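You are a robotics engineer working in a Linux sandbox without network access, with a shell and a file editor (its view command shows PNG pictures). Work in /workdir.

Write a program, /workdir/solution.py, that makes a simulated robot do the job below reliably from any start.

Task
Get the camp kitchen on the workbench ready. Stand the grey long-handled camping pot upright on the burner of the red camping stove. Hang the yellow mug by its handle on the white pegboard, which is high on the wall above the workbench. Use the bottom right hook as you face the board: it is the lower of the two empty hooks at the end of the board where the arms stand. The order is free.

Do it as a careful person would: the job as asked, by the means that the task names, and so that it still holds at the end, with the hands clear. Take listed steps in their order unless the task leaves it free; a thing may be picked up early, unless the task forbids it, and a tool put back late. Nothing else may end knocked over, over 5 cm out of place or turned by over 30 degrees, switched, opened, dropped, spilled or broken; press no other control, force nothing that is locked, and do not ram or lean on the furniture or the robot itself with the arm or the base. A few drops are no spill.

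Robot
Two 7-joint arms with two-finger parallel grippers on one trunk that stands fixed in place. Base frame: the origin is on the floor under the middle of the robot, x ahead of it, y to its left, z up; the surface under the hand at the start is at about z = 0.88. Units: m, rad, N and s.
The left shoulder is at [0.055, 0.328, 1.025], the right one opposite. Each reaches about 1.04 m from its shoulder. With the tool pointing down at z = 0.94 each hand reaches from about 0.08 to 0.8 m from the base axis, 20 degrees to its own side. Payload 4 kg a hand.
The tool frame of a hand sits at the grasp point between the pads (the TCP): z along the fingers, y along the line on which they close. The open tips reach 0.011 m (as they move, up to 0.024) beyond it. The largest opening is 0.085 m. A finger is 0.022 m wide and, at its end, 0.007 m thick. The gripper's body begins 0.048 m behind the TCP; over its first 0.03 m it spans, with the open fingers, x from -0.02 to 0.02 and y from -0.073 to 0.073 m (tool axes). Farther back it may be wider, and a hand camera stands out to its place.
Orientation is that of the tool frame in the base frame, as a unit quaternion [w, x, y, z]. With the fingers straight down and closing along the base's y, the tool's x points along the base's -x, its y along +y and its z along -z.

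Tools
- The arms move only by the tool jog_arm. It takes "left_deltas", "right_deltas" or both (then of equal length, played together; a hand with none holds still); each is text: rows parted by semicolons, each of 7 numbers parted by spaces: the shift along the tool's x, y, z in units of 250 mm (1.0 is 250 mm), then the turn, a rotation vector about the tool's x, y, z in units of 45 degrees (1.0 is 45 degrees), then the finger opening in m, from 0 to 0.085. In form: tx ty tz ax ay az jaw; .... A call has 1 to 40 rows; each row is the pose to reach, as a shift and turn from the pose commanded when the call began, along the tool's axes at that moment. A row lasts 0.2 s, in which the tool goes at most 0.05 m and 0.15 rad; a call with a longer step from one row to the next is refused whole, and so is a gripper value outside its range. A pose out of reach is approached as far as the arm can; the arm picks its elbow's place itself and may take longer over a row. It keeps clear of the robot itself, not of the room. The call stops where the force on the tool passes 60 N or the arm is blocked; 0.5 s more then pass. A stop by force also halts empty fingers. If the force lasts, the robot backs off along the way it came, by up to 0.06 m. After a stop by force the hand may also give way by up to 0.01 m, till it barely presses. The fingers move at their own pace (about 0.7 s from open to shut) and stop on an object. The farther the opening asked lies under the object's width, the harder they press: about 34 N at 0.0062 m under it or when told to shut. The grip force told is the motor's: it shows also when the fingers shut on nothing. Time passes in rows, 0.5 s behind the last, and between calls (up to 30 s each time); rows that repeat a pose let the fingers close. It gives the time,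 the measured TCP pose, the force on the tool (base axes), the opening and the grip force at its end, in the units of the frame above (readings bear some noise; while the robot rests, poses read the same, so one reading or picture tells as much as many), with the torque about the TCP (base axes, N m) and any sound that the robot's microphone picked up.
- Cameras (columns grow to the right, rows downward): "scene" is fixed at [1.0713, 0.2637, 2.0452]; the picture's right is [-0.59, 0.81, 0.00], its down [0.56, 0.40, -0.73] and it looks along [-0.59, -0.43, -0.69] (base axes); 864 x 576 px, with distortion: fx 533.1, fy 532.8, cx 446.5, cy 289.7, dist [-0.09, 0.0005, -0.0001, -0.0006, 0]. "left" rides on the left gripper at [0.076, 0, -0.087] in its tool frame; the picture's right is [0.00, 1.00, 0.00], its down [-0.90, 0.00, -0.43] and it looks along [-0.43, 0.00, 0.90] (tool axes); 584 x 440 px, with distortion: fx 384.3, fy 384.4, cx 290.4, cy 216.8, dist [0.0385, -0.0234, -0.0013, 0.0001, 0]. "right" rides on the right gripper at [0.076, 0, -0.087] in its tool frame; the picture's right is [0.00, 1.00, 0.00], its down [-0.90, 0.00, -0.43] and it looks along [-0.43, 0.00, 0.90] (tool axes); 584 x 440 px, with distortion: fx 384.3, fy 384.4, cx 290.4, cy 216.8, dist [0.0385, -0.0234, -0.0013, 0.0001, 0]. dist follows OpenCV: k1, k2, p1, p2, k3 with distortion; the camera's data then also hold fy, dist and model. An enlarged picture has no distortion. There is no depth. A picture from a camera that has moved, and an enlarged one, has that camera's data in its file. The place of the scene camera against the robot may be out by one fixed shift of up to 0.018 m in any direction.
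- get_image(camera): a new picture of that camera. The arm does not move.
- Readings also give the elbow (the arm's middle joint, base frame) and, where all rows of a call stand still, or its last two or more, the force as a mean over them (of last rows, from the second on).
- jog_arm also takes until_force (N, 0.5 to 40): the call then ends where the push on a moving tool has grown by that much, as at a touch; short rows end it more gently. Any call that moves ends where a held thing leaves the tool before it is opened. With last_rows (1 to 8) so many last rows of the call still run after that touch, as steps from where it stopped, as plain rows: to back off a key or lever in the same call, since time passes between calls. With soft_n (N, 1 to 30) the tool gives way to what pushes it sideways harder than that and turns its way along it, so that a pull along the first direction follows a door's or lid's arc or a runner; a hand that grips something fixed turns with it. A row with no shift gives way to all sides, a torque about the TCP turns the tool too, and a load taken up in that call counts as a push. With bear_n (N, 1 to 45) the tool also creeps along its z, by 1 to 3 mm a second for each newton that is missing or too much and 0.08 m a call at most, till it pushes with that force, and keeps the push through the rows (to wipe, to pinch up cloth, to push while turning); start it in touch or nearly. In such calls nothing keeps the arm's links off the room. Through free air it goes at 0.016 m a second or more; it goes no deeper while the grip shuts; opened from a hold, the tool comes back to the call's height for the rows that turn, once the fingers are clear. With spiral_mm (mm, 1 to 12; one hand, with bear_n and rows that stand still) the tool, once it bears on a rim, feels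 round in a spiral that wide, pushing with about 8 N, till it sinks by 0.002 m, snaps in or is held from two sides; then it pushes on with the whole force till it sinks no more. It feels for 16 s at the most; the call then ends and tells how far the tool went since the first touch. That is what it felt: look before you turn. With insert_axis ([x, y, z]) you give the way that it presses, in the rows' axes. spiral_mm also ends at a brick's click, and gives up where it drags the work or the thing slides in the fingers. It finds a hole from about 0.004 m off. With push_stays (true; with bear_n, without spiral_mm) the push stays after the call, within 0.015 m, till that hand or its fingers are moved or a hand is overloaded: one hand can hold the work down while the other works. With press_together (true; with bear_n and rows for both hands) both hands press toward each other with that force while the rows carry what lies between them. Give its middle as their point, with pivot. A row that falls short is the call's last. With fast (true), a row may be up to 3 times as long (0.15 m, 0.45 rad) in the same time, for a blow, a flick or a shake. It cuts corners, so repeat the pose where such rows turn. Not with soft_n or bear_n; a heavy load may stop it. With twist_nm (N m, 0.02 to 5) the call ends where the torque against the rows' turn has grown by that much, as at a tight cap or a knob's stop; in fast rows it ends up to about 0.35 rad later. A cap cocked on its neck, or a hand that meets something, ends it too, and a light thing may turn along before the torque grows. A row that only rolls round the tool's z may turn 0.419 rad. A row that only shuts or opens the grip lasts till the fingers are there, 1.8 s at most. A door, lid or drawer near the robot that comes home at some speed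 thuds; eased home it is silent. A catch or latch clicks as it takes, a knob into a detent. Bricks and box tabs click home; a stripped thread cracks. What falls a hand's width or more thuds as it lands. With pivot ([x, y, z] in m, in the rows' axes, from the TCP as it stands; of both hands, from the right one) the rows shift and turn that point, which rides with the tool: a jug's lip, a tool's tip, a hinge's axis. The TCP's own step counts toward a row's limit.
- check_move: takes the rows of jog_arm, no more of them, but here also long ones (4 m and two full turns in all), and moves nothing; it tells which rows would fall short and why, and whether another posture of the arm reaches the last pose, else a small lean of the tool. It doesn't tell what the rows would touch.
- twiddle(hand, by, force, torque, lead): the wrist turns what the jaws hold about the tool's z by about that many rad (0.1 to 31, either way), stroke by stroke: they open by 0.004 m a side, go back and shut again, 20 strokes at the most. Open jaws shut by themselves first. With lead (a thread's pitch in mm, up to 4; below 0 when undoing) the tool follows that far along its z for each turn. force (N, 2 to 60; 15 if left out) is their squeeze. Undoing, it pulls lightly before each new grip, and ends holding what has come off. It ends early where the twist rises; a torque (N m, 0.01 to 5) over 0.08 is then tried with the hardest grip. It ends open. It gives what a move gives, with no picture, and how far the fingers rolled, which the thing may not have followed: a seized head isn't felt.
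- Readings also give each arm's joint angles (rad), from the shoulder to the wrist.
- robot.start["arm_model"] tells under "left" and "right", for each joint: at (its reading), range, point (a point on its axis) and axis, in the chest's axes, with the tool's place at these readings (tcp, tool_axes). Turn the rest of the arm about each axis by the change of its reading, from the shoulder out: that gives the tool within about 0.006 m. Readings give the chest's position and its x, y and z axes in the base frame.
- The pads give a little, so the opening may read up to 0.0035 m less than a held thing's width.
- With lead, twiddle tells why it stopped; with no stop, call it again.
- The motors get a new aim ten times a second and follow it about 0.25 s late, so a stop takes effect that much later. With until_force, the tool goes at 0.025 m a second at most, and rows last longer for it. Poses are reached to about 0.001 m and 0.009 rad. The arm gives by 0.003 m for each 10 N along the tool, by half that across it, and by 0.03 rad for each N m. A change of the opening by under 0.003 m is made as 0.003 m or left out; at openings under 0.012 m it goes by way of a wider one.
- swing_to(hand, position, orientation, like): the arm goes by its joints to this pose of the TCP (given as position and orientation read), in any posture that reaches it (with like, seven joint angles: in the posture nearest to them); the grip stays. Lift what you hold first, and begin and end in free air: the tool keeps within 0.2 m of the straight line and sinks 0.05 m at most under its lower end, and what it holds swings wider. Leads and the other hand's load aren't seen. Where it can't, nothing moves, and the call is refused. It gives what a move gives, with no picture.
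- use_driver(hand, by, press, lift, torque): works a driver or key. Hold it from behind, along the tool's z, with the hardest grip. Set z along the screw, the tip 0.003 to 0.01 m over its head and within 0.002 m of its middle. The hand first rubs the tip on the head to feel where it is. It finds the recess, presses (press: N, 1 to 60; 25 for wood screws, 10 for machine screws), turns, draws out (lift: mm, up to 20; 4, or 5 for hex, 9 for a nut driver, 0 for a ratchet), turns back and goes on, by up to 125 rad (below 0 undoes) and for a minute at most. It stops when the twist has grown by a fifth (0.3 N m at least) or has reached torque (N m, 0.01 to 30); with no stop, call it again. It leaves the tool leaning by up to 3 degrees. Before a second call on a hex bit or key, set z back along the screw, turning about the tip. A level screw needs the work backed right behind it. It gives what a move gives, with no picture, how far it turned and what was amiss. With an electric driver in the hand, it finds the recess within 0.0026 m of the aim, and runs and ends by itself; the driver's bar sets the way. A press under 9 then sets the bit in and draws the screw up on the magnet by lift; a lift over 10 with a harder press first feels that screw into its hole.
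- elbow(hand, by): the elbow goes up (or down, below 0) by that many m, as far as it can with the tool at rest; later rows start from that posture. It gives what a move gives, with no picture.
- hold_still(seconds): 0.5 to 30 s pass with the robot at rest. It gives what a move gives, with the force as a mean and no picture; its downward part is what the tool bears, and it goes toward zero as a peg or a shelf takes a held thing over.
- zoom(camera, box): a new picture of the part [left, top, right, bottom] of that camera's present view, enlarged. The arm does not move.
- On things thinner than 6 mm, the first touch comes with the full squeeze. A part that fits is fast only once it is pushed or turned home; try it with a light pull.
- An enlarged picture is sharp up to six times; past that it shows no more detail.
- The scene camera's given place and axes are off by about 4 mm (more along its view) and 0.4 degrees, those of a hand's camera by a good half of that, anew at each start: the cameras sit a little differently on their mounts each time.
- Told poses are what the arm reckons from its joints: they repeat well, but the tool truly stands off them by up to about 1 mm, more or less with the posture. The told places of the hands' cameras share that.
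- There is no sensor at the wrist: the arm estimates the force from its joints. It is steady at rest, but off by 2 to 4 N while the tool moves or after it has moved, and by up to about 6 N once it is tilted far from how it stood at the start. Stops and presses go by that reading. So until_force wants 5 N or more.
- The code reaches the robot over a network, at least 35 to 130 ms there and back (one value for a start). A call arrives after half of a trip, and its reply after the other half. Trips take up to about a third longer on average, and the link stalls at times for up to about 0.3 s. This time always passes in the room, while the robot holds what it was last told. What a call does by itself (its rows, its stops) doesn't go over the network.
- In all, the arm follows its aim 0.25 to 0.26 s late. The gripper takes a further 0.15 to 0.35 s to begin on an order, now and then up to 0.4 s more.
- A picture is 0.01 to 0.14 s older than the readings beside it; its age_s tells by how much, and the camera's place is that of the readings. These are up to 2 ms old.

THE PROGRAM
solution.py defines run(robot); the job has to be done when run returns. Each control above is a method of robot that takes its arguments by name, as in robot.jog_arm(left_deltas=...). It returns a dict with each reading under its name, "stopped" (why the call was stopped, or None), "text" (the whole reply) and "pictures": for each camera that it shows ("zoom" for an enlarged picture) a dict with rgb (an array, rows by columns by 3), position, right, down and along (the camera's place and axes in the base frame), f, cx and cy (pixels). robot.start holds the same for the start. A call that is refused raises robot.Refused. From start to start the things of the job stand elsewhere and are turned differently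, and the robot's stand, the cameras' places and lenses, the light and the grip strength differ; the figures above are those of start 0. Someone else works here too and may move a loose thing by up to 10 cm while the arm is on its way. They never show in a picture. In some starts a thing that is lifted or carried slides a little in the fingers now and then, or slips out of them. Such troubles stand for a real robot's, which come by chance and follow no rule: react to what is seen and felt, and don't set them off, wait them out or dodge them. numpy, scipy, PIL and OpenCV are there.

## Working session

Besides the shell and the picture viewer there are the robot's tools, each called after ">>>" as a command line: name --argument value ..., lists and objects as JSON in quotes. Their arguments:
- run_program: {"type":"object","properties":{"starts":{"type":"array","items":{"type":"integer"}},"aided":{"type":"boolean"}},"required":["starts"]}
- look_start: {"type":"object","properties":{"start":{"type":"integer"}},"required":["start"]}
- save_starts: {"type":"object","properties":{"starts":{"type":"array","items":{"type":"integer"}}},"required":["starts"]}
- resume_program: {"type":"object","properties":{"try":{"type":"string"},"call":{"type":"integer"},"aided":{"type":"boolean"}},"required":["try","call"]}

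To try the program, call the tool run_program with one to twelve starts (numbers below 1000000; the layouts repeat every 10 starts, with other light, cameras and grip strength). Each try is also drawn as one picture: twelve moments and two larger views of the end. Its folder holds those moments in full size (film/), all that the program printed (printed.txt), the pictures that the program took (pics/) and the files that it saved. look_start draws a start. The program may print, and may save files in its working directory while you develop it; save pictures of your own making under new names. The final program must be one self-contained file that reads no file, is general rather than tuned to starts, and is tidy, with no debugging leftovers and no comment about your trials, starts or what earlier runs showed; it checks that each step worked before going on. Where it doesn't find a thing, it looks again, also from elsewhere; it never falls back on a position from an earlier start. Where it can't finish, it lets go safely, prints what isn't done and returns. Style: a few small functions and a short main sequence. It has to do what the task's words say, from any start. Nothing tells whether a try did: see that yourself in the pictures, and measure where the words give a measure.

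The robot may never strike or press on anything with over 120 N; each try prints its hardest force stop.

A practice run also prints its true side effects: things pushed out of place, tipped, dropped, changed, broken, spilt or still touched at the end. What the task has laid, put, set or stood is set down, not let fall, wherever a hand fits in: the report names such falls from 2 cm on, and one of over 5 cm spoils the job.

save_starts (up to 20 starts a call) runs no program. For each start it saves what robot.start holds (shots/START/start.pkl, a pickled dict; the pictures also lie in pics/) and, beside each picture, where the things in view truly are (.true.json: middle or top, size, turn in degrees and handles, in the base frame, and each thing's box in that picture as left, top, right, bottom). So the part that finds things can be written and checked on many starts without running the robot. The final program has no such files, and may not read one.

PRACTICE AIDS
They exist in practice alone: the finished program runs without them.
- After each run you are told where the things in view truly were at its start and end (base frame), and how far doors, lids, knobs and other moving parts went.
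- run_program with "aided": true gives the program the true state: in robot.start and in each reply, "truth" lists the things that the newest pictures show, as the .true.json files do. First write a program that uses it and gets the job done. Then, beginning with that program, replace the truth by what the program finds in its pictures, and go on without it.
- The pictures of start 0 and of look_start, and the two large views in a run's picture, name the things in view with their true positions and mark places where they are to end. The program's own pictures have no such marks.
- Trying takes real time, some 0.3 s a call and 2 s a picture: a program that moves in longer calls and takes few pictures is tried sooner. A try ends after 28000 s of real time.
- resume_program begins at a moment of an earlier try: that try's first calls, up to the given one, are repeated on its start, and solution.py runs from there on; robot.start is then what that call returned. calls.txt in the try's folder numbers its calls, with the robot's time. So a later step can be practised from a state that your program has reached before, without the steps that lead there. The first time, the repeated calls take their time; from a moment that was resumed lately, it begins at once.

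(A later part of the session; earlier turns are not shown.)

```bash
cd /workdir; cat dev/geo.py dev/vis.py
```

```text
"""Stands the camping pot on the stove's burner and hangs the mug on the pegboard, with the right arm.

Things are found by fitting their outlines to pictures of the hand camera. Poses are 4 x 4 matrices; those
of the pot and the mug have their origin in the middle of the bottom and their x axis towards the handle.
"""
from collections import defaultdict
from contextlib import suppress

import cv2
import numpy as np
from numpy.linalg import inv, norm
from scipy.ndimage import binary_closing, binary_opening, distance_transform_edt, gaussian_filter1d
from scipy.optimize import minimize
from scipy.sparse import diags
from scipy.sparse.csgraph import dijkstra
from scipy.spatial.transform import Rotation

X, Y, Z = np.eye(3)
BENCH = 0.88


# ---------------------------------------------------------------- geometry

def frame(z, x):
    """The rotation with this z axis whose x axis lies nearest to x."""
    z = z / norm(z)
    y = np.cross(z, x)
    y = y / norm(y)
    return np.column_stack([np.cross(y, z), y, z])


def pose(position=(0, 0, 0), rotation=np.eye(3)):
    T = np.eye(4)
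    T[:3, :3], T[:3, 3] = rotation, position
    return T


def turn(axis, degrees):
    return pose(rotation=Rotation.from_rotvec(np.radians(degrees) * axis).as_matrix())


def placed(T, points):
    return np.asarray(points) @ T[:3, :3].T + T[:3, 3]


def heading(T):
    return np.degrees(np.arctan2(T[1, 0], T[0, 0]))


def tilt(T):
    return np.degrees(np.arccos(np.clip(T[2, 2], -1, 1)))


def apart(A, B):
    """Distance in m and angle in degrees between two poses."""
    return norm(A[:3, 3] - B[:3, 3]), np.degrees(Rotation.from_matrix(A[:3, :3].T @ B[:3, :3]).magnitude())


def grid(xs, ys, zs):
    return np.stack(np.meshgrid(xs, ys, zs), -1).reshape(-1, 3)


def ring(radius, height, count=40):
    a = np.arange(count) * 2 * np.pi / count
    return np.column_stack([radius * np.cos(a), radius * np.sin(a), np.full(count, height)])


def tube(path, radius):
    """Convex pieces of a round bar that follows a path."""
    path = np.array(path, float)
    return [np.vstack([placed(pose(end, frame(b - a, X + 2 * Y + Z)), ring(radius, 0, 10)) for end in (a, b)])
            for a, b in zip(path, path[1:])]


# ---------------------------------------------------------------- what things look like

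def yellow(r, g, b):
    return (g - b - 0.7 * abs(r - g - 0.2) - 0.4) / 0.35


def warm(r, g, b):
    return (r - b - np.percentile(r - b, 20) - 0.08) / 0.1


def grey(r, g, b):
    return (0.62 - abs(r - b - 0.05) - np.maximum(r - 2 * g + b, 0)) / 0.5


def not_red(r, g, b):
    return (0.45 + abs(g - b) - (r - g)) / 0.4


def thin_and_dark(r, g, b):
    return cv2.morphologyEx(g, cv2.MORPH_BLACKHAT, np.ones((25, 25))) / 0.16 - 0.1


def wood(r, g, b):
    return np.float32((abs(r - g - 0.2) < 0.22) & (g - b > 0.1))


def coloured(r, g, b):
    cast = np.median(np.append((r - b)[wood(r, g, b) > 0], 0.6)) - 0.6
    return np.float32(abs(r - b - cast) > 0.28)


def dark(r, g, b):
    return (5.1 - r) / 1.0


class Thing:
    """A shape made of convex pieces, with the colour test that sets it off from its surroundings."""

    def __init__(self, cue, pieces, inside=None, outside=None, opening=None, heights=(BENCH,), falls=()):
        self.cue, self.opening = cue, opening
        self.inside, self.outside = inside, outside  # sample points for a quick search
        self.heights, self.falls = heights, list(falls)  # where its origin may be, and how it may lie
        self.points = np.vstack(pieces)
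        self.cuts = np.cumsum([len(piece) for piece in pieces])[:-1]
        self.middle = pieces[0].mean(0)


MUG_HANDLE = np.array([(40, 0, 77.5), (57, 0, 77.5), (67, 0, 73.5), (71.3, 0, 64),
                       (71.3, 0, 40), (68, 0, 30.5), (60, 0, 25), (40, 0, 20)]) / 1000
MUG = Thing(yellow, [np.vstack([ring(0.036, 0), ring(0.0403, 0.008), ring(0.0412, 0.095)])] + tube(MUG_HANDLE, 0.0053),
            inside=np.vstack([ring(0.037, z, 12) for z in (0.02, 0.055, 0.09)]), outside=ring(0.1, 0.05, 12),
            opening=ring(0.037, 0.095),
            falls=[pose(0.095 * Z) @ turn(X, 180)]
            + [pose(0.041 * Z) @ turn(Z, a) @ turn(Y, 90) @ pose(-0.048 * Z) for a in range(0, 360, 45)])
MUG_BY_WALL = Thing(warm, [np.vstack([ring(0.0375, 0), ring(0.04, 0.008), ring(0.04, 0.095)])] + tube(MUG_HANDLE, 0.0053),
                    opening=MUG.opening)
POT = Thing(grey, [ring(0.0698, 0.08)] + tube([(0.07, 0, 0.07), (0.18, 0, 0.079)], 0.0065),
            inside=np.vstack([ring(0.06, 0.08, 24), ring(0.03, 0.08, 8)]), outside=ring(0.083, 0.08, 24),
            heights=(BENCH, BENCH + 0.05, BENCH + 0.1),
            falls=[turn(Z, a) @ pose(0.03 * Z) @ turn(Y, 35) for a in range(0, 360, 90)])
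POT_BULK = Thing(grey, [np.vstack([ring(0.075, 0), ring(0.075, 0.083)])] + tube([(0.07, 0, 0.07), (0.18, 0, 0.079)], 0.01))
BURNER = Thing(not_red, [ring(0.035, -0.019)]
               + [placed(turn(Z, a), grid([0.041, 0.0995], [-0.002, 0.002], [-0.027, -0.002])) for a in range(0, 360, 60)],
               inside=ring(0.02, -0.019, 8), outside=np.vstack([ring(0.06, -0.027, 13), ring(0.1, -0.027, 13)]),
               heights=(BENCH + 0.103,))
PRONG = np.array([(0, 0, 0), (0, -0.009, -0.0176), (0, -0.089, -0.021)])
WIRE = np.array([a + (b - a) * s for a, b in zip(PRONG, PRONG[1:]) for s in (0.1, 0.3, 0.5, 0.7, 0.9)])
HOOK = Thing(thin_and_dark, tube(PRONG + 0.011 * X, 0.0024) + tube(PRONG - 0.011 * X, 0.0024),
             inside=np.vstack([WIRE + x * X for x in (-0.011, 0.011)]),
             outside=np.vstack([WIRE[1::2] + x * X for x in (-0.02, 0, 0.02)]))


def fingers(opening, margin=0.0):
    """The two fingers in the tool frame, fattened by a margin."""
    half, tip = opening / 2, 0.0227 - 0.013 * (opening / 0.085) ** 2 + margin
    pad = grid([-0.0096 - margin, 0.0096 + margin], [half - margin, half + 0.0077 + margin], [tip - 0.037, tip])
    back = grid([-0.0098 - margin, 0.0098 + margin], [half + 0.004, half + 0.0118 + margin], [tip - 0.04, tip - 0.009])
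    link = grid([-0.014, 0.014], [half, half + 0.04], [tip - 0.07, tip - 0.037])
    return Thing(dark, [piece * (1, side, 1) for side in (1, -1) for piece in (pad, back, link)[:3 if margin else 2]])


# ---------------------------------------------------------------- finding things in pictures

class View:
    """An undistorted picture, placed in the frame that `frame_change` takes the base frame to."""

    def __init__(self, picture, frame_change=pose()):
        f = picture["f"]
        self.K = np.array([[f, 0, picture["cx"]], [0, picture.get("fy", f), picture["cy"]], [0, 0, 1]])
        self.eye = placed(frame_change, picture["position"])
        self.axes = frame_change[:3, :3] @ np.column_stack([picture[axis] for axis in ("right", "down", "along")])
        dist = np.array(picture.get("dist", np.zeros(5)))
        maps = cv2.initUndistortRectifyMap(self.K, dist, None, self.K, picture["rgb"].shape[1::-1], cv2.CV_32FC1)
        rgb = cv2.remap(np.float32(picture["rgb"]), *maps, cv2.INTER_LINEAR, borderMode=cv2.BORDER_REPLICATE)
        self.logs = cv2.split(np.log(cv2.GaussianBlur(rgb, (0, 0), 0.6) + 0.1 * rgb.mean()))
        self.clear = cv2.remap(np.ones(rgb.shape[:2], np.float32), *maps, cv2.INTER_NEAREST)

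    def project(self, points):
        q = (points - self.eye) @ (self.axes @ self.K.T)
        return q[..., :2] / np.maximum(q[..., 2:], 0.01)

    def pixels_per_metre(self, point):
        return self.K[0, 0] / norm(point - self.eye)

    def sample(self, image, points):
        """The image's values where the points show; 0 outside of it."""
        u, v = np.moveaxis(np.rint(self.project(points)).astype(int), -1, 0)
        rows, columns = image.shape
        return image[v % rows, u % columns] * ((u >= 0) & (u < columns) & (v >= 0) & (v < rows))

    def evidence(self, cue):
        return np.clip(cue(*self.logs), 0, 1) * self.clear

    def contrast(self, image, sigma):
        around, weight = (cv2.GaussianBlur(a, (0, 0), sigma) for a in (image * self.clear, self.clear))
        return (image - around / (weight + 1e-6)) * self.clear

    def paint(self, thing, T, hollow=True):
        """The pixels that would pass the thing's colour test if it had the pose T."""
        mask = np.zeros(self.clear.shape, np.uint8)
        for piece in np.split(np.int32(16 * self.project(placed(T, thing.points))), thing.cuts):
            cv2.fillConvexPoly(mask, cv2.convexHull(piece), 1, shift=4)
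        if hollow and thing.opening is not None and (self.eye - T[:3, 3]) @ T[:3, 2] > thing.opening[0, 2]:
            cv2.fillConvexPoly(mask, np.int32(16 * self.project(placed(T, thing.opening))), 0, shift=4)
        return mask

    def without(self, thing, T):
        """Leaves out of account what a known thing covers."""
        self.clear *= 1 - self.paint(thing, T, hollow=False)
        return self


class Match:
    """How well a thing's outline agrees with some views, for edges about `width` m wide."""

    def __init__(self, thing, views, near, width):
        self.thing, self.views = thing, views
        self.scales = [view.pixels_per_metre(near) for view in views]
        self.sigmas = [max(width * scale, 2.5) for scale in self.scales]
        self.edges = [view.contrast(view.evidence(thing.cue), sigma) for view, sigma in zip(views, self.sigmas)]

    def score(self, T):
        masks = [view.paint(self.thing, T) for view in self.views]
        return sum(cv2.mean(edge, mask)[0] * cv2.countNonZero(mask) / (scale * sigma)
                   for edge, mask, scale, sigma in zip(self.edges, masks, self.scales, self.sigmas))

    def quality(self, T):
        """1 for a sharp, perfect match of the outline, about 0 for none."""
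        ideal = sum(abs(view.contrast(np.float32(view.paint(self.thing, T)), sigma)).sum() / (scale * sigma)
                    for view, scale, sigma in zip(self.views, self.scales, self.sigmas))
        return 2 * self.score(T) / (ideal + 0.02)

    def spin(self, T):
        """The best turn of the thing about its own axis."""
        return max((T @ turn(Z, degrees) for degrees in range(0, 360, 4)), key=self.score)

    def climb(self, T, free, step):
        """The best pose near T; `free` picks from the shifts along x, y, z and the turns about them."""
        middle = placed(T, self.thing.middle)

        def nudged(values):
            move = np.zeros(6)
            move[free] = values
            return pose(middle + move[:3], Rotation.from_rotvec(move[3:] / 0.1).as_matrix()) @ pose(-middle) @ T

        start = np.zeros(len(free))
        options = dict(initial_simplex=np.vstack([start, step * np.eye(len(free))]), xatol=abs(step) / 20, fatol=1)
        return nudged(minimize(lambda values: -self.score(nudged(values)), start, method="Nelder-Mead", options=options).x)


SLID, SLID_AND_TURNED, SHIFTED, UPRIGHT, ANYHOW = [0, 1], [0, 1, 5], [0, 1, 2], [0, 1, 2, 5], [0, 1, 2, 3, 4, 5]


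def likely_places(thing, views, places, count):
    """The few places, well apart, where the thing's colour stands out most."""
    score = np.zeros(len(places))
    for view in views:
        image = cv2.GaussianBlur(view.evidence(thing.cue), (0, 0), 1)
        inside, outside, seen = (sum(view.sample(layer, places + point) for point in points) for layer, points in
                                 ((image, thing.inside), (image, thing.outside), (view.clear, thing.outside)))
        score += inside / len(thing.inside) - (outside + 1) / (seen + 1)
    for _ in range(count):
        best = places[score.argmax()]
        score[norm(places - best, axis=1) < 0.04] = -np.inf
        yield best


def refine(thing, views, T, free, widths=(0.008, 0.003)):
    """A close fit from a fair guess, and its quality."""
    for width in widths:
        match = Match(thing, views, T[:3, 3], width)
        for step in (width, -width, width / 2):
            T = match.climb(T, free, step)
    return T, match.quality(T)


def search(thing, views, stances, free):
    """The best fit of a thing anywhere over the bench, starting from these stances, and its quality."""
    places = grid(np.arange(0.15, 1.05, 0.008), np.arange(-0.7, 0.3, 0.008), thing.heights)
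    fits = []
    for place in likely_places(thing, views, places, 2):
        rough, close = (Match(thing, views, place, width) for width in (0.015, 0.006))
        poses = [rough.climb(rough.spin(pose(place) @ stance), SLID_AND_TURNED, 0.015) for stance in stances]
        poses = [close.climb(close.spin(close.climb(T, free, 0.008)), free, 0.006) for T in poses]
        fits.append(refine(thing, views, close.spin(max(poses, key=close.score)), free, (0.003,)))
    return max(fits, key=lambda fit: fit[1])


def recognise(thing, views):
    """A thing's pose and the fit's quality; it counts as standing unless a fallen pose fits clearly better."""
    standing = search(thing, views, [pose()], UPRIGHT)
    fallen = search(thing, views, [pose()] + thing.falls, ANYHOW) if thing.falls else standing
    return fallen if tilt(fallen[0]) > 8 and fallen[1] > 1.1 * standing[1] else standing
```

```bash
cd /workdir; cat dev/arm.py; cat dev/dbg.py
```

```text
# ---------------------------------------------------------------- the right arm

OPEN, PINCH = 0.085, 0.04
HELD_WIDTHS = {OPEN: (0.07, 0.083), PINCH: (0.001, 0.014)}
GOOD_FIT = 0.3
GLARE = np.log(250)
CLUTTER_TOP = BENCH + 0.135
HOVER = BENCH + 0.24
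SHOULDER = np.array([0.055, -0.328, 1.025])
UPPER_ARM, FOREARM, HAND = 0.421, 0.314, 0.309
JOINT_LIMITS = np.array([2.99, 2.14, 2.99, 2.47, 2.99, 1.98, 2.99])
HAND_POINTS = {jaw: np.vstack([grid([-0.012, 0.012], [-jaw / 2 - 0.014, jaw / 2 + 0.014], [0.012]),
                               grid([-0.022, 0.022], [-jaw / 4 - 0.055, jaw / 4 + 0.055], [-0.035, -0.07]),
                               ring(0.05, -0.11, 8), ring(0.05, -0.17, 8), ring(0.055, -0.24, 8),
                               grid([0.098], [-0.025, 0.025], [-0.08]), grid([0.095], [-0.05, 0.05], [-0.135])])
               for jaw in (OPEN, PINCH)}


class Setback(Exception):
    """A step went wrong in a way that a new look and a new try may mend."""


class Hopeless(Exception):
    """A step cannot be done."""


def hand(azimuth, lean, roll=180):
    """The tool pointing down, leant towards an azimuth; the camera is on top, or below with roll 0."""
    return turn(Z, azimuth) @ turn(Y, 180 - lean) @ turn(Z, roll)


def aimed(attitude, point, distance):
    """The tool pose from which the hand camera sees a point in the middle of its picture."""
    return pose(point) @ attitude @ pose(-np.array([0.076, 0, -0.087]) - distance * np.array([-0.43, 0, 0.9]))


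def backed(T, distance):
    return T @ pose(-distance * Z)


def raised(T, height):
    return pose(height * Z) @ T


def hovering(T):
    """The pose lifted clear of the things on the bench, and drawn in a little if the arm's reach asks for that."""
    T = raised(T, max(HOVER - T[2, 3], 0))
    wrist = backed(T, HAND)[:3, 3] - SHOULDER
    excess = np.clip(1.15 * (norm(wrist) - 0.715), 0, 0.08)
    return pose(-excess * wrist * (1, 1, 0) / norm(wrist[:2])) @ T


def blend(A, B, share):
    """The pose that share of the straight way from A to B."""
    twist = Rotation.from_matrix(A[:3, :3].T @ B[:3, :3]).as_rotvec()
    return pose(A[:3, 3] + share * (B - A)[:3, 3], A[:3, :3] @ Rotation.from_rotvec(share * twist).as_matrix())


def between(A, B, step, degrees):
    """Poses on the straight way from A to B, at most a step in m and so many degrees apart."""
    count = int(max(np.divide(apart(A, B), (step, degrees)))) + 1
    return [blend(A, B, (index + 1) / count) for index in range(count)]


def posture(T):
    """Joint angles for a tool pose with the elbow up and away from the wall, or None if it is out of reach."""
    wrist = backed(T, HAND)[:3, 3] - SHOULDER
    cosine = (wrist @ wrist - UPPER_ARM ** 2 - FOREARM ** 2) / (2 * UPPER_ARM * FOREARM)
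    if abs(cosine) > 0.96:
        return None
    bend = np.degrees(np.arccos(cosine))
    rise = np.degrees(np.arctan2(FOREARM * np.sqrt(1 - cosine ** 2), UPPER_ARM + FOREARM * cosine))
    for swivel in (50, 40, 60, 30, 70):
        upper = pose(rotation=frame(wrist, -Z)) @ turn(Z, -swivel) @ turn(Y, -rise)
        a, b, c = euler(turn(Z, 180) @ upper @ turn(Z, 180))
        d, e, f = euler(inv(upper @ turn(Y, bend)) @ T @ turn(Z, 180))
        angles = np.array([a, -b, -c, np.radians(bend), -d, e, -f])
        if np.all(abs(angles) < JOINT_LIMITS):
            return angles
    return None


def euler(T):
    """A rotation as turns about z, y and z."""
    return np.arctan2(T[1, 2], T[0, 2]), np.radians(tilt(T)), np.arctan2(T[2, 1], -T[2, 0])


class Arm:
    """Moves the right arm, watches what it holds and remembers what its camera saw."""

    def __init__(self, robot):
        self.robot = robot
        self.jaw, self.opening, self.taken_at = OPEN, OPEN, None
        self.camera_shift = np.zeros(3)
        self.surveys, self.tops, self.failed_grips, self.places = [], {}, [], defaultdict(list)
        self.note(robot.start)

    def note(self, reply):
        """Takes in a reply's readings, and tells whether the move was cut short."""
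        w, x, y, z = reply["right_orientation"]
        self.tool = pose(reply["right_position"], Rotation.from_quat([x, y, z, w]).as_matrix())
        self.width, self.joints = reply["right_width"], reply["right_joint angles"]
        stopped = reply.get("stopped") or ""
        if self.taken_at is not None and (self.width < 0.8 * HELD_WIDTHS[self.opening][0] or "left the tool" in stopped):
            self.taken_at = None
            raise Setback("it slipped out of the fingers")
        return bool(stopped)

    def glide(self, *waypoints, step=0.03, degrees=7, **options):
        """Goes straight through the waypoints, and tells whether it was stopped on the way."""
        path = [T for A, B in zip((self.tool,) + waypoints, waypoints) for T in between(A, B, step, degrees)]
        for first in range(0, len(path), 40):
            moves = [inv(self.tool) @ T for T in path[first:first + 40]]
            rows = [[*move[:3, 3] / 0.25, *Rotation.from_matrix(move[:3, :3]).as_rotvec() / (np.pi / 4), self.jaw] for move in moves]
            text = ";".join(" ".join("%.5f" % value for value in row) for row in rows)
            if self.note(self.robot.jog_arm(right_deltas=text, **options)):
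                return True
        return False

    def swing(self, goal):
        """Goes through free air in short swings, each of which sets the elbow anew."""
        for T in between(self.tool, goal, 0.25, np.inf):
            x, y, z, w = Rotation.from_matrix(T[:3, :3]).as_quat()
            like = self.joints if posture(T) is None else posture(T).tolist()
            try:
                reply = self.robot.swing_to(hand="right", position=T[:3, 3].tolist(), orientation=[w, x, y, z], like=like)
                stopped = self.note(reply)
            except self.robot.Refused:
                half_roll = turn(Z, np.degrees(self.joints[6] - like[6]) / 2)
                stopped = self.glide(self.tool @ half_roll, T)
            if stopped:
                break
        if np.any(np.greater(apart(self.tool, goal), (0.015, 5))):
            raise Setback("the arm did not get there")

    def open(self, opening):
        self.jaw, self.opening, self.taken_at = opening, opening, None
        self.glide(self.tool)

    def shut(self):
        self.jaw = 0.0
        self.glide(self.tool)
        narrowest, widest = HELD_WIDTHS[self.opening]
        if not narrowest < self.width < widest:
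            raise Setback("the fingers did not close on it")
        self.taken_at = self.tool

    def picture(self, box=None):
        if box is None:
            return self.robot.get_image(camera="right")["pictures"]["right"]
        return self.robot.zoom(camera="right", box=box)["pictures"]["zoom"]

    def view(self, picture, frame_change=pose()):
        """A picture from where the hand is, with the camera's place corrected and the fingers left out."""
        view = View(picture, frame_change @ pose(self.tool[:3, :3] @ self.camera_shift))
        return view.without(fingers(self.width, 0.004), frame_change @ self.tool)

    def look(self):
        return self.view(self.picture())

    def survey(self, view):
        """Notes where a view shows wood (1), something else (-1) or nothing to go by (0)."""
        bare = cv2.morphologyEx(view.evidence(wood), cv2.MORPH_OPEN, np.ones((15, 15)))
        self.surveys.append((view, np.where(view.logs[1] > GLARE, bare, 2 * bare - view.clear)))

    def crowding(self, T, opening):
        """How much of the hand, at this pose, lies under known tops of things, or over places never seen bare."""
        points = placed(T, HAND_POINTS[opening])
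        if points[:, 2].min() < BENCH + 0.004:
            return np.inf
        ground = points * (1, 1, 0) + BENCH * Z
        seen = np.array([view.sample(signs, spots) for view, signs in self.surveys for spots in (points, ground)])
        taken = (seen.max(0) < 1) & (seen.min(0) < 0)
        offsets = points[:, None] - np.vstack([np.empty((0, 3)), *self.tops.values()])
        under = np.any((norm(offsets[..., :2], axis=2) < 0.02) & (offsets[..., 2] < 0.01), 1)
        return np.where(points[:, 2] < CLUTTER_TOP, 2, 0.1) @ taken + 4 * under.sum()


# ================= practice wrapper (not part of the final program)
import pickle, sys, traceback, builtins
_run = run
_log = open("log.txt", "w")
_now = {"n": 0, "reply": None, "calls": 0}
def _say(*a):
    builtins.print(*a, file=_log, flush=True)
def _p(T):
    return "(%.4f %.4f %.4f y%.0f t%.0f)" % (*T[:3, 3], heading(T), tilt(T))
def _fmt(v):
    if isinstance(v, np.ndarray) and v.shape == (4, 4): return _p(v)
    if isinstance(v, tuple): return " ".join(map(_fmt, v))
    if isinstance(v, (float, np.floating)): return "%.2f" % v
    return str(v)
def _truth(r):
    return " ".join("%s%s y%s t%s" % (t["name"][-3:], t["centre"], t["yaw"], t["tilt"]) for t in r.get("truth") or [] if t["name"] in ("mug", "camping pot")) + _cans(r)
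_first = {}
def _cans(r):
    out = ""
    for t in r.get("truth") or []:
        if "can" in t["name"] and "tilt" in t and "crusher" not in t["name"] or t["name"] == "butane table stove":
            key = min(_first, key=lambda k: norm(np.subtract(k, t["centre"])), default=None)
            if key is None or norm(np.subtract(key, t["centre"])) > 0.035:
                _first[tuple(t["centre"])] = 1
            elif norm(np.subtract(key, t["centre"])) > 0.0015:
                out += " MOVED %s %s" % (t["name"][-6:], np.round(np.subtract(t["centre"], key), 3).tolist())
    return out
class _Robot:
    def __init__(s, robot):
        s._r, s.start, s.Refused = robot, robot.start, robot.Refused
    def __getattr__(s, name):
        def call(**kw):
            who = [f.name for f in traceback.extract_stack()[:-1] if f.name not in ("call", "wrapped", "<genexpr>", "picture")][-2:]
            try:
                r = getattr(s._r, name)(**kw)
            except s.Refused as e:
                _say("   REFUSED", name, who, e); raise
            _now["calls"] += 1
            if "right_orientation" in r:
                _now["reply"] = r
            q = _now["reply"] or s.start
            w, x, y, z = q["right_orientation"]
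            tool = pose(q["right_position"], Rotation.from_quat([x, y, z, w]).as_matrix())
            if name in ("get_image", "zoom"):
                _now["n"] += 1
                pic = dict(r["pictures"]["zoom" if name == "zoom" else kw["camera"]])
                pic.update(truth=r.get("truth"), tool=(tool[:3, 3], tool[:3, :3]), width=q["right_width"])
                pickle.dump(pic, open("%02d_%s.pkl" % (_now["n"], "_".join(who)), "wb"))
                _say("   #%d pic %02d" % (_now["calls"], _now["n"]), *who, _truth(r))
            else:
                _say("   #%d t%.0f" % (_now["calls"], r["time_s"]), *who, _p(tool), "w", r["right_width"], "q", np.round(r["right_joint angles"], 1).tolist(), "e%.2f" % r["right_elbow"][1], "F", r["right_contact_force"], _truth(r), ("STOP " + r["stopped"][:90]) if r["stopped"] else "")
            return r
        return call
def _trace(name):
    f = globals()[name]
    def wrapped(*a, **k):
        out = f(*a, **k)
        who = traceback.extract_stack()[-2].name
        if not (name == "refine" and who in ("search", "<listcomp>")):
            _say(name, "in", who, "->", _fmt(out))
        return out
    globals()[name] = wrapped
_low_way = low_way
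def low_way(*a):
    way, grips = _low_way(*a)
    _say("low_way", len(way), len(grips), " ".join("%.0f,%.0f,%.0f" % (T[0, 3] * 1000, T[1, 3] * 1000, heading(T)) for T in way[::3]))
    return way, grips
for _n in ("refine", "recognise", "plan", "hangs", "thread_mug"):
    _trace(_n)
def print(*a):
    _say("PRINT", *a); builtins.print(*a)
def run(robot):
    try:
        _run(_Robot(robot))
    except Exception:
        _say(traceback.format_exc()); builtins.print(traceback.format_exc()[-300:])
```

```bash
cd /workdir; cat dev/job.py
```

```text
# ---------------------------------------------------------------- looking

WALL_SIDE = -0.44
REST = pose((0.45, -0.25, 1.15)) @ hand(0, 0)
BENCH_POINTS = [np.array([x, y, BENCH]) for x, y in ((0.42, -0.2), (0.55, -0.42), (0.72, -0.15), (0.55, 0), (0.3, -0.35))]
FACING_WALL = pose(rotation=frame(-X, Z)) @ hand(-50, 60, 0)
BELOW_WALL = pose((0.54, -0.3, 1.38)) @ turn(X, 20) @ FACING_WALL
WALL_VIEWS = [BELOW_WALL] + [pose(position) @ turn(Z, -10) @ turn(X, 25) @ FACING_WALL
                             for position in ((0.58, -0.38, 1.47), (0.54, -0.34, 1.54), (0.62, -0.3, 1.48))]


def viewpoints(point):
    """Reachable poses for a look at a point on the bench that keep off the wall; the steepest come first."""
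    leans = range(int(np.interp(point[0], (0.45, 0.75), (15, 45))), 70, 10)
    poses = [hovering(aimed(hand(azimuth, lean), point, 0.33)) for lean in leans for azimuth in (-35, -80, 10)]
    return [T for T in poses if posture(T) is not None and placed(T, HAND_POINTS[OPEN])[:, 1].min() > WALL_SIDE]


def hunches(arm, thing):
    """Points worth a look: where the thing last was, where the scene camera sees it, then the whole bench."""
    for T in arm.places[thing][-1:]:
        yield placed(T, thing.middle)
    scene = View(arm.robot.get_image(camera="scene")["pictures"]["scene"])
    yield placed(search(thing, [scene], [pose()], SLID_AND_TURNED)[0], thing.middle)
    yield from BENCH_POINTS


def locate(arm, thing):
    """The pose of a thing on the bench, from two pictures taken from different sides."""
    for point in hunches(arm, thing):
        arm.swing(next(iter(viewpoints(point)), REST))
        views = [arm.look()]
        T, quality = recognise(thing, views)
        if quality > GOOD_FIT / 2:
            arm.swing(next((other for other in viewpoints(placed(T, thing.middle)) if apart(other, arm.tool)[1] > 28), REST))
            views.append(arm.look())
            T, quality = recognise(thing, views)
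            if quality > GOOD_FIT:
                for view in views:
                    arm.survey(view.without(thing, T))
                arm.places[thing].append(T)
                return T
    raise Hopeless("it was not to be seen on the bench")


def calibrate(arm, pictures):
    """Finds how far the hand camera is off its told place, from where the open fingertips show."""
    views = [View(picture, inv(tool)) for picture, tool in pictures]
    for view in views:
        view.clear[int(0.85 * len(view.clear)):] = 0
    T, quality = refine(fingers(arm.width), views, pose(), SHIFTED, (0.002, 0.001))
    if quality > GOOD_FIT and norm(T[:3, 3]) < 0.01:
        arm.camera_shift = -T[:3, 3]


def measure_hook(arm, guess):
    """The hook's pose from two close, enlarged pictures, and the fit's quality."""
    middle = placed(guess, (0, -0.037, -0.017))
    plain, enlarged = [], []
    for lean in (42, 8):
        arm.swing(aimed(turn(X, lean) @ FACING_WALL, middle, 0.24))
        picture = arm.picture()
        u, v = View(picture).project(middle).astype(int).tolist()
        plain.append((picture, arm.tool))
        enlarged.append((arm.picture([u - 120, v - 90, u + 120, v + 90]), arm.tool))
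    arm.swing(BELOW_WALL)
    calibrate(arm, plain)
    views = [View(picture, pose(tool[:3, :3] @ arm.camera_shift)) for picture, tool in enlarged]
    return refine(HOOK, views, guess, UPRIGHT)


def find_hook(arm):
    """The two-pronged hook at the near end of the pegboard; its origin lies between the prongs' tips."""
    places = grid(np.arange(0.45, 0.85, 0.004), np.arange(-0.72, -0.42, 0.005), np.arange(1.35, 1.7, 0.004))
    arm.swing(REST)
    arm.swing(pose((0.52, -0.25, 1.2)) @ hand(-60, 50, 0))
    views = []
    for T in WALL_VIEWS:
        arm.swing(T)
        views.append(arm.look())
        if len(views) > 1:
            fits = [refine(HOOK, views, pose(place), SHIFTED, (0.003,)) for place in likely_places(HOOK, views, places, 3)]
            hook, quality = max(fits, key=lambda fit: fit[1])
            if quality > GOOD_FIT:
                hook, quality = measure_hook(arm, hook)
                if quality > 1.4 * GOOD_FIT:
                    return hook
    raise Hopeless("it was not to be seen")


def grip_now(arm, thing, grip, free):
    """The tool's pose in the held thing's frame as the camera shows it, since things slide in the fingers."""
    T, quality = refine(thing, [arm.view(arm.picture(), inv(arm.tool))], inv(grip), free)
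    return inv(T) if quality > GOOD_FIT else grip


# ---------------------------------------------------------------- taking and putting

CLEARANCE = 0.035


def opening_for(grip):
    """A grip is the tool's pose in the thing's frame: round the body if on its axis, else a pinch on the wall."""
    return PINCH if norm(grip[:2, 3]) > 0.02 else OPEN


def effort(arm, T, grip):
    """How awkward a grip on a thing at T is; infinite if it cannot be reached from above, clear of the wall."""
    tool = T @ grip
    before = backed(tool, 0.06)
    crowding = arm.crowding(tool, opening_for(grip)) + arm.crowding(before, opening_for(grip)) / 2
    if crowding == np.inf or any(posture(step) is None for step in (tool, before, hovering(before), hovering(tool))):
        return np.inf
    if backed(tool, HAND)[1, 3] < min(T[1, 3] + 0.015, WALL_SIDE + 0.06):
        return np.inf
    from_wall_side = max(tool[1, 2], 0)
    failures = sum(np.all(np.less(apart(tool, other), (0.015, 20))) for other in arm.failed_grips)
    return crowding + (180 - tilt(tool)) / 20 + 20 * from_wall_side + 8 * failures


def roll_along(way, grip):
    """How far the wrist rolls while a held thing goes a way; infinite if the arm cannot follow it."""
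    postures = [posture(T @ grip) for A, B in zip(way[:1] + way, way) for T in between(A, B, np.inf, 45)]
    if any(angles is None for angles in postures):
        return np.inf
    steps = abs(np.diff(postures, axis=0)[:, 6])
    return steps.sum() if np.all(steps < 2) else np.inf


def plan(arm, way, grips, goals):
    """The easiest grip and goal for moving a thing along a way and on; both are offered with costs of their own."""
    grips = [(cost + effort(arm, way[0], grip), grip) for cost, grip in grips]
    grips = [(cost, grip) for cost, grip in grips if cost < np.inf and roll_along(way, grip) < np.inf]
    pairs = sorted(((a + b, grip, goal) for a, grip in grips for b, goal in goals), key=lambda pair: pair[0])
    least, best = np.inf, None
    for cost, grip, goal in pairs:
        if cost >= least:
            break
        cost += effort(arm, goal, grip) / 2
        if cost < least:
            cost += roll_along([way[-1], goal], grip) / 2
        if cost < least:
            least, best = cost, (grip, goal)
    if best is None:
        raise Hopeless("it is out of reach")
    return best


def take(arm, thing, T, grip):
    """Closes in on a thing, looking again at each stage, grips it and lifts it a little."""
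    arm.failed_grips.append(T @ grip)
    arm.open(opening_for(grip))
    arm.swing(hovering(backed(T @ grip, 0.06)))
    for distance in (0.06, 0.035, 0):
        if arm.glide(backed(T @ grip, distance), step=0.01, until_force=7):
            raise Setback("something is in the hand's way")
        if distance:
            seen, quality = refine(thing, [arm.look()], T, SLID)
            if quality < GOOD_FIT / 2 or apart(seen, T)[0] > 0.01:
                raise Setback("it is not where it was")
            across = arm.tool[:3, 1]
            T = pose(across * (across @ (seen - T)[:3, 3])) @ T
    arm.shut()
    arm.failed_grips.pop()
    arm.glide(raised(arm.tool, 0.015), step=0.005)


def set_down(arm, goal):
    """Lowers the held thing onto a tool pose, and tells whether something then bears it."""
    arm.glide(raised(goal, CLEARANCE))
    for _ in range(5):
        height = arm.tool[2, 3]
        if not arm.glide(raised(goal, -0.02), step=0.003, until_force=5):
            break
        if arm.tool[2, 3] < goal[2, 3] + 0.004 or arm.tool[2, 3] > height - 0.002:
            return True
    return False


def let_go(arm):
    """Opens the fingers, draws them back and goes clear of the bench and the wall."""
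    arm.open(arm.opening)
    clear = backed(arm.tool, 0.06)
    arm.glide(clear, step=0.01)
    if clear[2, 3] > BELOW_WALL[2, 3]:
        arm.swing(BELOW_WALL)
    else:
        arm.glide(hovering(clear))
    arm.open(OPEN)


def put(arm, thing, grip, goal):
    if not set_down(arm, goal @ grip):
        raise Setback("nothing bore it where it was to stand")
    arm.places[thing].append(goal)
    let_go(arm)


def back_off(arm):
    """After a setback, puts back what the hand still holds and lets go."""
    with suppress(Setback):
        if arm.taken_at is not None:
            arm.glide(hovering(arm.tool))
            arm.swing(hovering(arm.taken_at))
    with suppress(Setback):
        if arm.taken_at is not None:
            set_down(arm, arm.taken_at)
    with suppress(Setback):
        let_go(arm)


# ---------------------------------------------------------------- the pot

POT_GRIPS = [(abs(around) / 25 + (around < 0), turn(Z, around) @ pose((0.0685, 0, 0.057)) @ hand(way, lean))
             for around in (36, -36, 72, -72, 120, -120) for way in (-90, 90) for lean in (0, 15, 30)]


def follow_burner(arm, pot):
    """The burner's pose, at or near where it was, from a picture in which the pot may hide its middle."""
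    burner = arm.places[BURNER][-1]
    views = [arm.look().without(POT_BULK, pot)]
    shifts = np.arange(-0.12, 0.12, 0.006)
    guesses = [pose(shift) @ burner for shift in grid(shifts, shifts, [0])]
    for guess in (burner, max(guesses, key=Match(BURNER, views, burner[:3, 3], 0.008).score)):
        seen, quality = refine(BURNER, views, guess, SLID)
        if quality > GOOD_FIT / 2:
            return seen
    return locate(arm, BURNER)


def stand_pot(arm):
    """Tells whether the pot stands on the burner, and puts it there if not, with its handle turned from the aisle."""
    pot = locate(arm, POT)
    burner = follow_burner(arm, pot) if arm.places[BURNER] and pot[2, 3] > BENCH + 0.05 else locate(arm, BURNER)
    if tilt(pot) < 5 and apart(pot, burner)[0] < 0.015:
        arm.tops["pot"] = placed(pot, np.linspace((0.06, 0, 0.1), (0.195, 0, 0.1), 10))
        return True
    arm.tops.pop("pot", None)
    goals = [((170 - degrees) / 30, pose(burner[:3, 3]) @ turn(Z, degrees)) for degrees in range(-10, 171, 20)]
    grip, goal = plan(arm, [pot], POT_GRIPS, goals)
    take(arm, POT, pot, grip)
    handle_drawn_back = pose(-0.025 * pot[:3, 0] * (1, 1, 0)) @ arm.tool
    over = raised(goal, CLEARANCE) @ grip
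    turned = pose(handle_drawn_back[:3, 3] * (1, 1, 0) + max(over[2, 3], arm.tool[2, 3]) * Z, over[:3, :3])
    arm.glide(handle_drawn_back, turned, over, step=0.025)
    put(arm, POT, grip, goal)
    return False


# ---------------------------------------------------------------- a low way across the bench

CELL = 0.002
CAN_HEIGHT, CAN_SHOULDER = 0.122, 0.005
NARROW, WIDE = 0.038, 0.055


def lacking(views, cue, points):
    """Where on a map two views or more show something, and none shows what passes a colour test."""
    passing = np.max([view.sample(view.evidence(cue), points) for view in views], 0)
    showing = np.sum([view.sample(view.clear, points) for view in views], 0)
    return binary_opening(binary_closing((passing < 0.5) & (showing > 1), iterations=4), iterations=3)


def bench_map(arm, mug, spot):
    """Points on the bench between the mug and a spot, and how far each is from the red stove and the cans."""
    start = placed(mug, MUG.middle) * (1, 1, 0) + BENCH * Z
    views = []
    for share, aside in ((0.35, 0), (0.35, -0.12), (0.65, -0.12), (0.65, 0)):
        arm.swing(next(iter(viewpoints(start + share * (spot - start) + aside * Y)), REST))
        views.append(arm.look().without(MUG, mug))
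    low, high = np.minimum(start, spot) - 0.2, np.maximum(start, spot) + 0.2
    points = np.dstack(np.meshgrid(np.arange(low[0], high[0], CELL), np.arange(low[1], high[1], CELL), BENCH))
    stove, lids = lacking(views, not_red, points + 0.03 * Z), lacking(views, coloured, points + CAN_HEIGHT * Z)
    stove[:, [0, -1]] = True
    arm.tops["cans"] = points[lids][::10] + CAN_HEIGHT * Z
    room = np.minimum(distance_transform_edt(~stove), distance_transform_edt(~lids) - CAN_SHOULDER / CELL)
    return points.reshape(-1, 3), room * CELL


def roomy_path(points, room, start, end):
    """A path over a map that keeps off things, the bench's edge and the wall, and the room at its points."""
    columns = room.shape[1]
    inwards = max(start[1], end[1]) + CELL - points[:, 1]
    cost = 1 + np.exp((WIDE - room.ravel()) / 0.005) + np.where(inwards < 0, 1e6, inwards / 0.03)
    steps = {1: 1, columns - 1: 1.41, columns: 1, columns + 1: 1.41}
    graph = diags([length * (cost[k:] + cost[:-k]) for k, length in steps.items()], list(steps))
    first, last = (norm(points - point, axis=1).argmin() for point in (start, end))
    onward = dijkstra(graph, directed=False, indices=last, return_predecessors=True)[1]
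    path = [first]
    while path[-1] != last:
        path.append(onward[path[-1]])
    return gaussian_filter1d(points[path], 3, axis=0, mode="nearest")[::5], room.ravel()[path][::5]


def skimming(T):
    """The mug's pose, moved up or down until it is just clear of the bench."""
    return raised(T, BENCH + CLEARANCE - placed(T, MUG.points)[:, 2].min())


def low_way(arm, mug, spot):
    """Poses that take the mug low over the bench to a spot, handle first through a gap, and the grips that suit."""
    middle = placed(mug, MUG.middle)
    if norm((middle - spot)[:2]) < NEAR:
        return [mug, pose(spot - middle) @ mug], MUG_GRIPS
    path, room = roomy_path(*bench_map(arm, mug, spot), middle, spot)
    if room[5:].min() > WIDE:
        return [pose(point - middle) @ mug for point in path], MUG_GRIPS
    gap = round(np.average(np.arange(len(path)), weights=np.exp(-room / 0.002)))
    if room.min() < NARROW or tilt(mug) > 12:
        return [], []
    onward = path[min(gap + 2, len(path) - 1)] - path[max(gap - 2, 0)]
    twist = heading(inv(turn(Z, heading(mug))) @ pose(rotation=frame(Z, onward)))
    shares = np.interp(np.arange(len(path)), (max(gap - 17, 0), max(gap, 1)), (0, 1))
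    return [pose(point) @ turn(Z, heading(mug) + share * twist) for point, share in zip(path, shares)], TRAILING_GRIPS


# ---------------------------------------------------------------- the mug

NEAR = 0.15
HANDLE_BAR = np.array([0.0713, 0, 0.05])
WALL = pose((0.038, 0, 0.077))
HANG_GRIP = pose(0.075 * Z) @ hand(-50, 60, 0)
TRAILING_GRIPS = [(abs(around - 180) / 10, turn(Z, around) @ WALL @ backed(hand(way, lean, 0), 0.013))
                  for around in (165, 180, 195) for way in (-90, 90) for lean in (15, 20, 25, 30)]
MUG_GRIPS = [(0, pose(np.interp(lean, (65, 115), (0.075, 0.025)) * Z) @ hand(around, lean, roll))
             for around in range(-50, 51, 10) for lean in (20, 30, 35, 40, 45, 50, 60, 75, 90, 105, 120, 135) for roll in (0, 180)]
MUG_GRIPS += [(8, turn(Z, around) @ WALL @ backed(hand(way, lean), 0.013))
              for around in range(45, 316, 15) for way in (-90, 90) for lean in (15, 30)]
MUG_GRIPS += [(15, pose(0.095 * Z) @ hand(around, 75, roll)) for around in range(60, 301, 20) for roll in (0, 180)]
THREADING = [(0.02, 0.026, 30), (-0.003, 0.017, 30), (-0.022, -0.001, 30), (-0.032, -0.001, 0)]


def mug_goals(arm, mug, spot):
    """Poses at a free spot for the mug, the cheaper the nearer they bring it to being taken for hanging."""
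    stands = [(abs(offset) * 20 + abs(degrees + 15) / 30, pose(spot + offset * X) @ turn(Z, degrees))
              for offset in (-0.02, 0, 0.02) for degrees in range(-195, 165, 15)]
    goals = [(cost + min(effort(arm, T, HANG_GRIP), 9), T) for cost, T in stands]
    if tilt(mug) > 45:
        lying = [pose(0.041 * Z) @ turn(Y, 90) @ turn(Z, side) @ pose(-0.048 * Z) for side in (-60, 60)]
        goals += [(18 + abs(degrees - 90) / 30, pose(spot) @ turn(Z, degrees) @ T) for degrees in range(-90, 270, 30) for T in lying]
    return goals


def carry_low(arm, mug, spot, goals):
    """Moves the mug to one of the goals without lifting it far; tells whether there was a way for that."""
    way, grips = low_way(arm, mug, spot)
    way = [skimming(T) for T in way]
    if grips is TRAILING_GRIPS:
        goals = [(cost, goal) for cost, goal in goals if apart(goal, way[-1])[1] < 68]
    try:
        grip, goal = plan(arm, [mug] + way, grips, goals)
    except Hopeless:
        return False
    take(arm, MUG, mug, grip)
    way += [skimming(T) for T in between(way[-1], goal, 0.02, 15)]
    if arm.glide(*[T @ grip for T in way], step=0.02, until_force=10):
        carry_high(arm, goal @ grip)
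    put(arm, MUG, grip, goal)
    return True


def carry_high(arm, goal):
    here, there = hovering(arm.tool), hovering(goal)
    arm.glide(here, blend(here, there, 0.75), step=0.04)
    arm.swing(there)


def move_mug(arm, mug, spot):
    """Takes the mug to a free spot and sets it down, turned for the hanging grip."""
    goals = mug_goals(arm, mug, spot)
    if not carry_low(arm, mug, spot, goals):
        grip, goal = plan(arm, [mug], MUG_GRIPS, goals)
        take(arm, MUG, mug, grip)
        carry_high(arm, goal @ grip)
        put(arm, MUG, grip, goal)


def at_hook(hook, out, up, lean):
    """The mug's pose with its handle's bar so far out from and above the prongs' tips."""
    return hook @ pose((0, out, up)) @ turn(X, lean) @ pose(rotation=frame(-X, Z)) @ pose(-HANDLE_BAR)


def thread_mug(arm, hook):
    """Slips the held mug's handle over the prongs, and tells whether they then bear it."""
    arm.swing(at_hook(hook, 0.05, 0.03, 30) @ HANG_GRIP)
    grip = grip_now(arm, MUG_BY_WALL, HANG_GRIP, [0, 2, 4])
    way = [at_hook(hook, 0.05, 0.03, 30) @ grip]
    arm.glide(way[0])
    for station in THREADING:
        if arm.glide(at_hook(hook, *station) @ grip, step=0.005, degrees=3.5, until_force=6):
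            break
        way.append(arm.tool)
    else:
        if arm.glide(raised(arm.tool, -0.02), step=0.001, until_force=5):
            return True
    arm.glide(*way[::-1], step=0.005, degrees=3.5)
    return False


def hangs(arm, hook):
    """Whether the camera shows the mug with its handle over the prongs."""
    mug, quality = refine(MUG_BY_WALL, [arm.look()], at_hook(hook, -0.032, -0.012, 0), ANYHOW)
    return quality > GOOD_FIT and norm(placed(inv(hook) @ mug, MUG.middle) - (0, -0.04, -0.083)) < 0.035


def hang_mug(arm, hook, room):
    """Hangs the mug and tells so, or first moves it to the free room if it cannot be taken for that as it is."""
    mug = locate(arm, MUG)
    spot = (mug if room is None else room)[:3, 3] * (1, 1, 0) + 0.03 * X + BENCH * Z
    if effort(arm, mug, HANG_GRIP) > 9 or norm(mug[:3, 3] - spot) > NEAR:
        move_mug(arm, mug, spot)
        return False
    take(arm, MUG, mug, HANG_GRIP)
    arm.glide(hovering(arm.tool), step=0.04)
    arm.swing(pose((0.55, -0.33, 1.4)) @ turn(X, 30) @ FACING_WALL)
    if not any(thread_mug(arm, hook) for _ in range(3)):
        arm.swing(BELOW_WALL)
        raise Setback("its handle did not go over the hook")
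    arm.open(OPEN)
    arm.glide(backed(arm.tool, 0.03), step=0.005)
    arm.glide(backed(arm.tool, 0.08), step=0.02)
    if not hangs(arm, hook):
        raise Setback("it did not stay on the hook")
    arm.swing(BELOW_WALL)
    return True


# ---------------------------------------------------------------- the job

def persist(arm, what, step, *arguments):
    """Repeats a step, each time from a new look, until it has a result; None if it cannot be done."""
    reason = "too many tries went wrong"
    for _ in range(16):
        try:
            result = step(arm, *arguments)
            if result is not False:
                return result
        except (Setback, arm.robot.Refused) as setback:
            print(f"Setback, {what}: {setback}")
            back_off(arm)
        except Hopeless as hopeless:
            reason = hopeless
            break
    print(f"NOT DONE, {what}: {reason}")
    return None


def run(robot):
    arm = Arm(robot)
    hook = persist(arm, "finding the hook", find_hook)
    pot_stands = persist(arm, "standing the pot on the burner", stand_pot)
    if hook is None:
        print("NOT DONE, hanging the mug: the hook was not found")
    else:
        persist(arm, "hanging the mug", hang_mug, hook, arm.places[POT][0] if pot_stands else None)
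    if pot_stands:
        persist(arm, "checking the pot", stand_pot)
```

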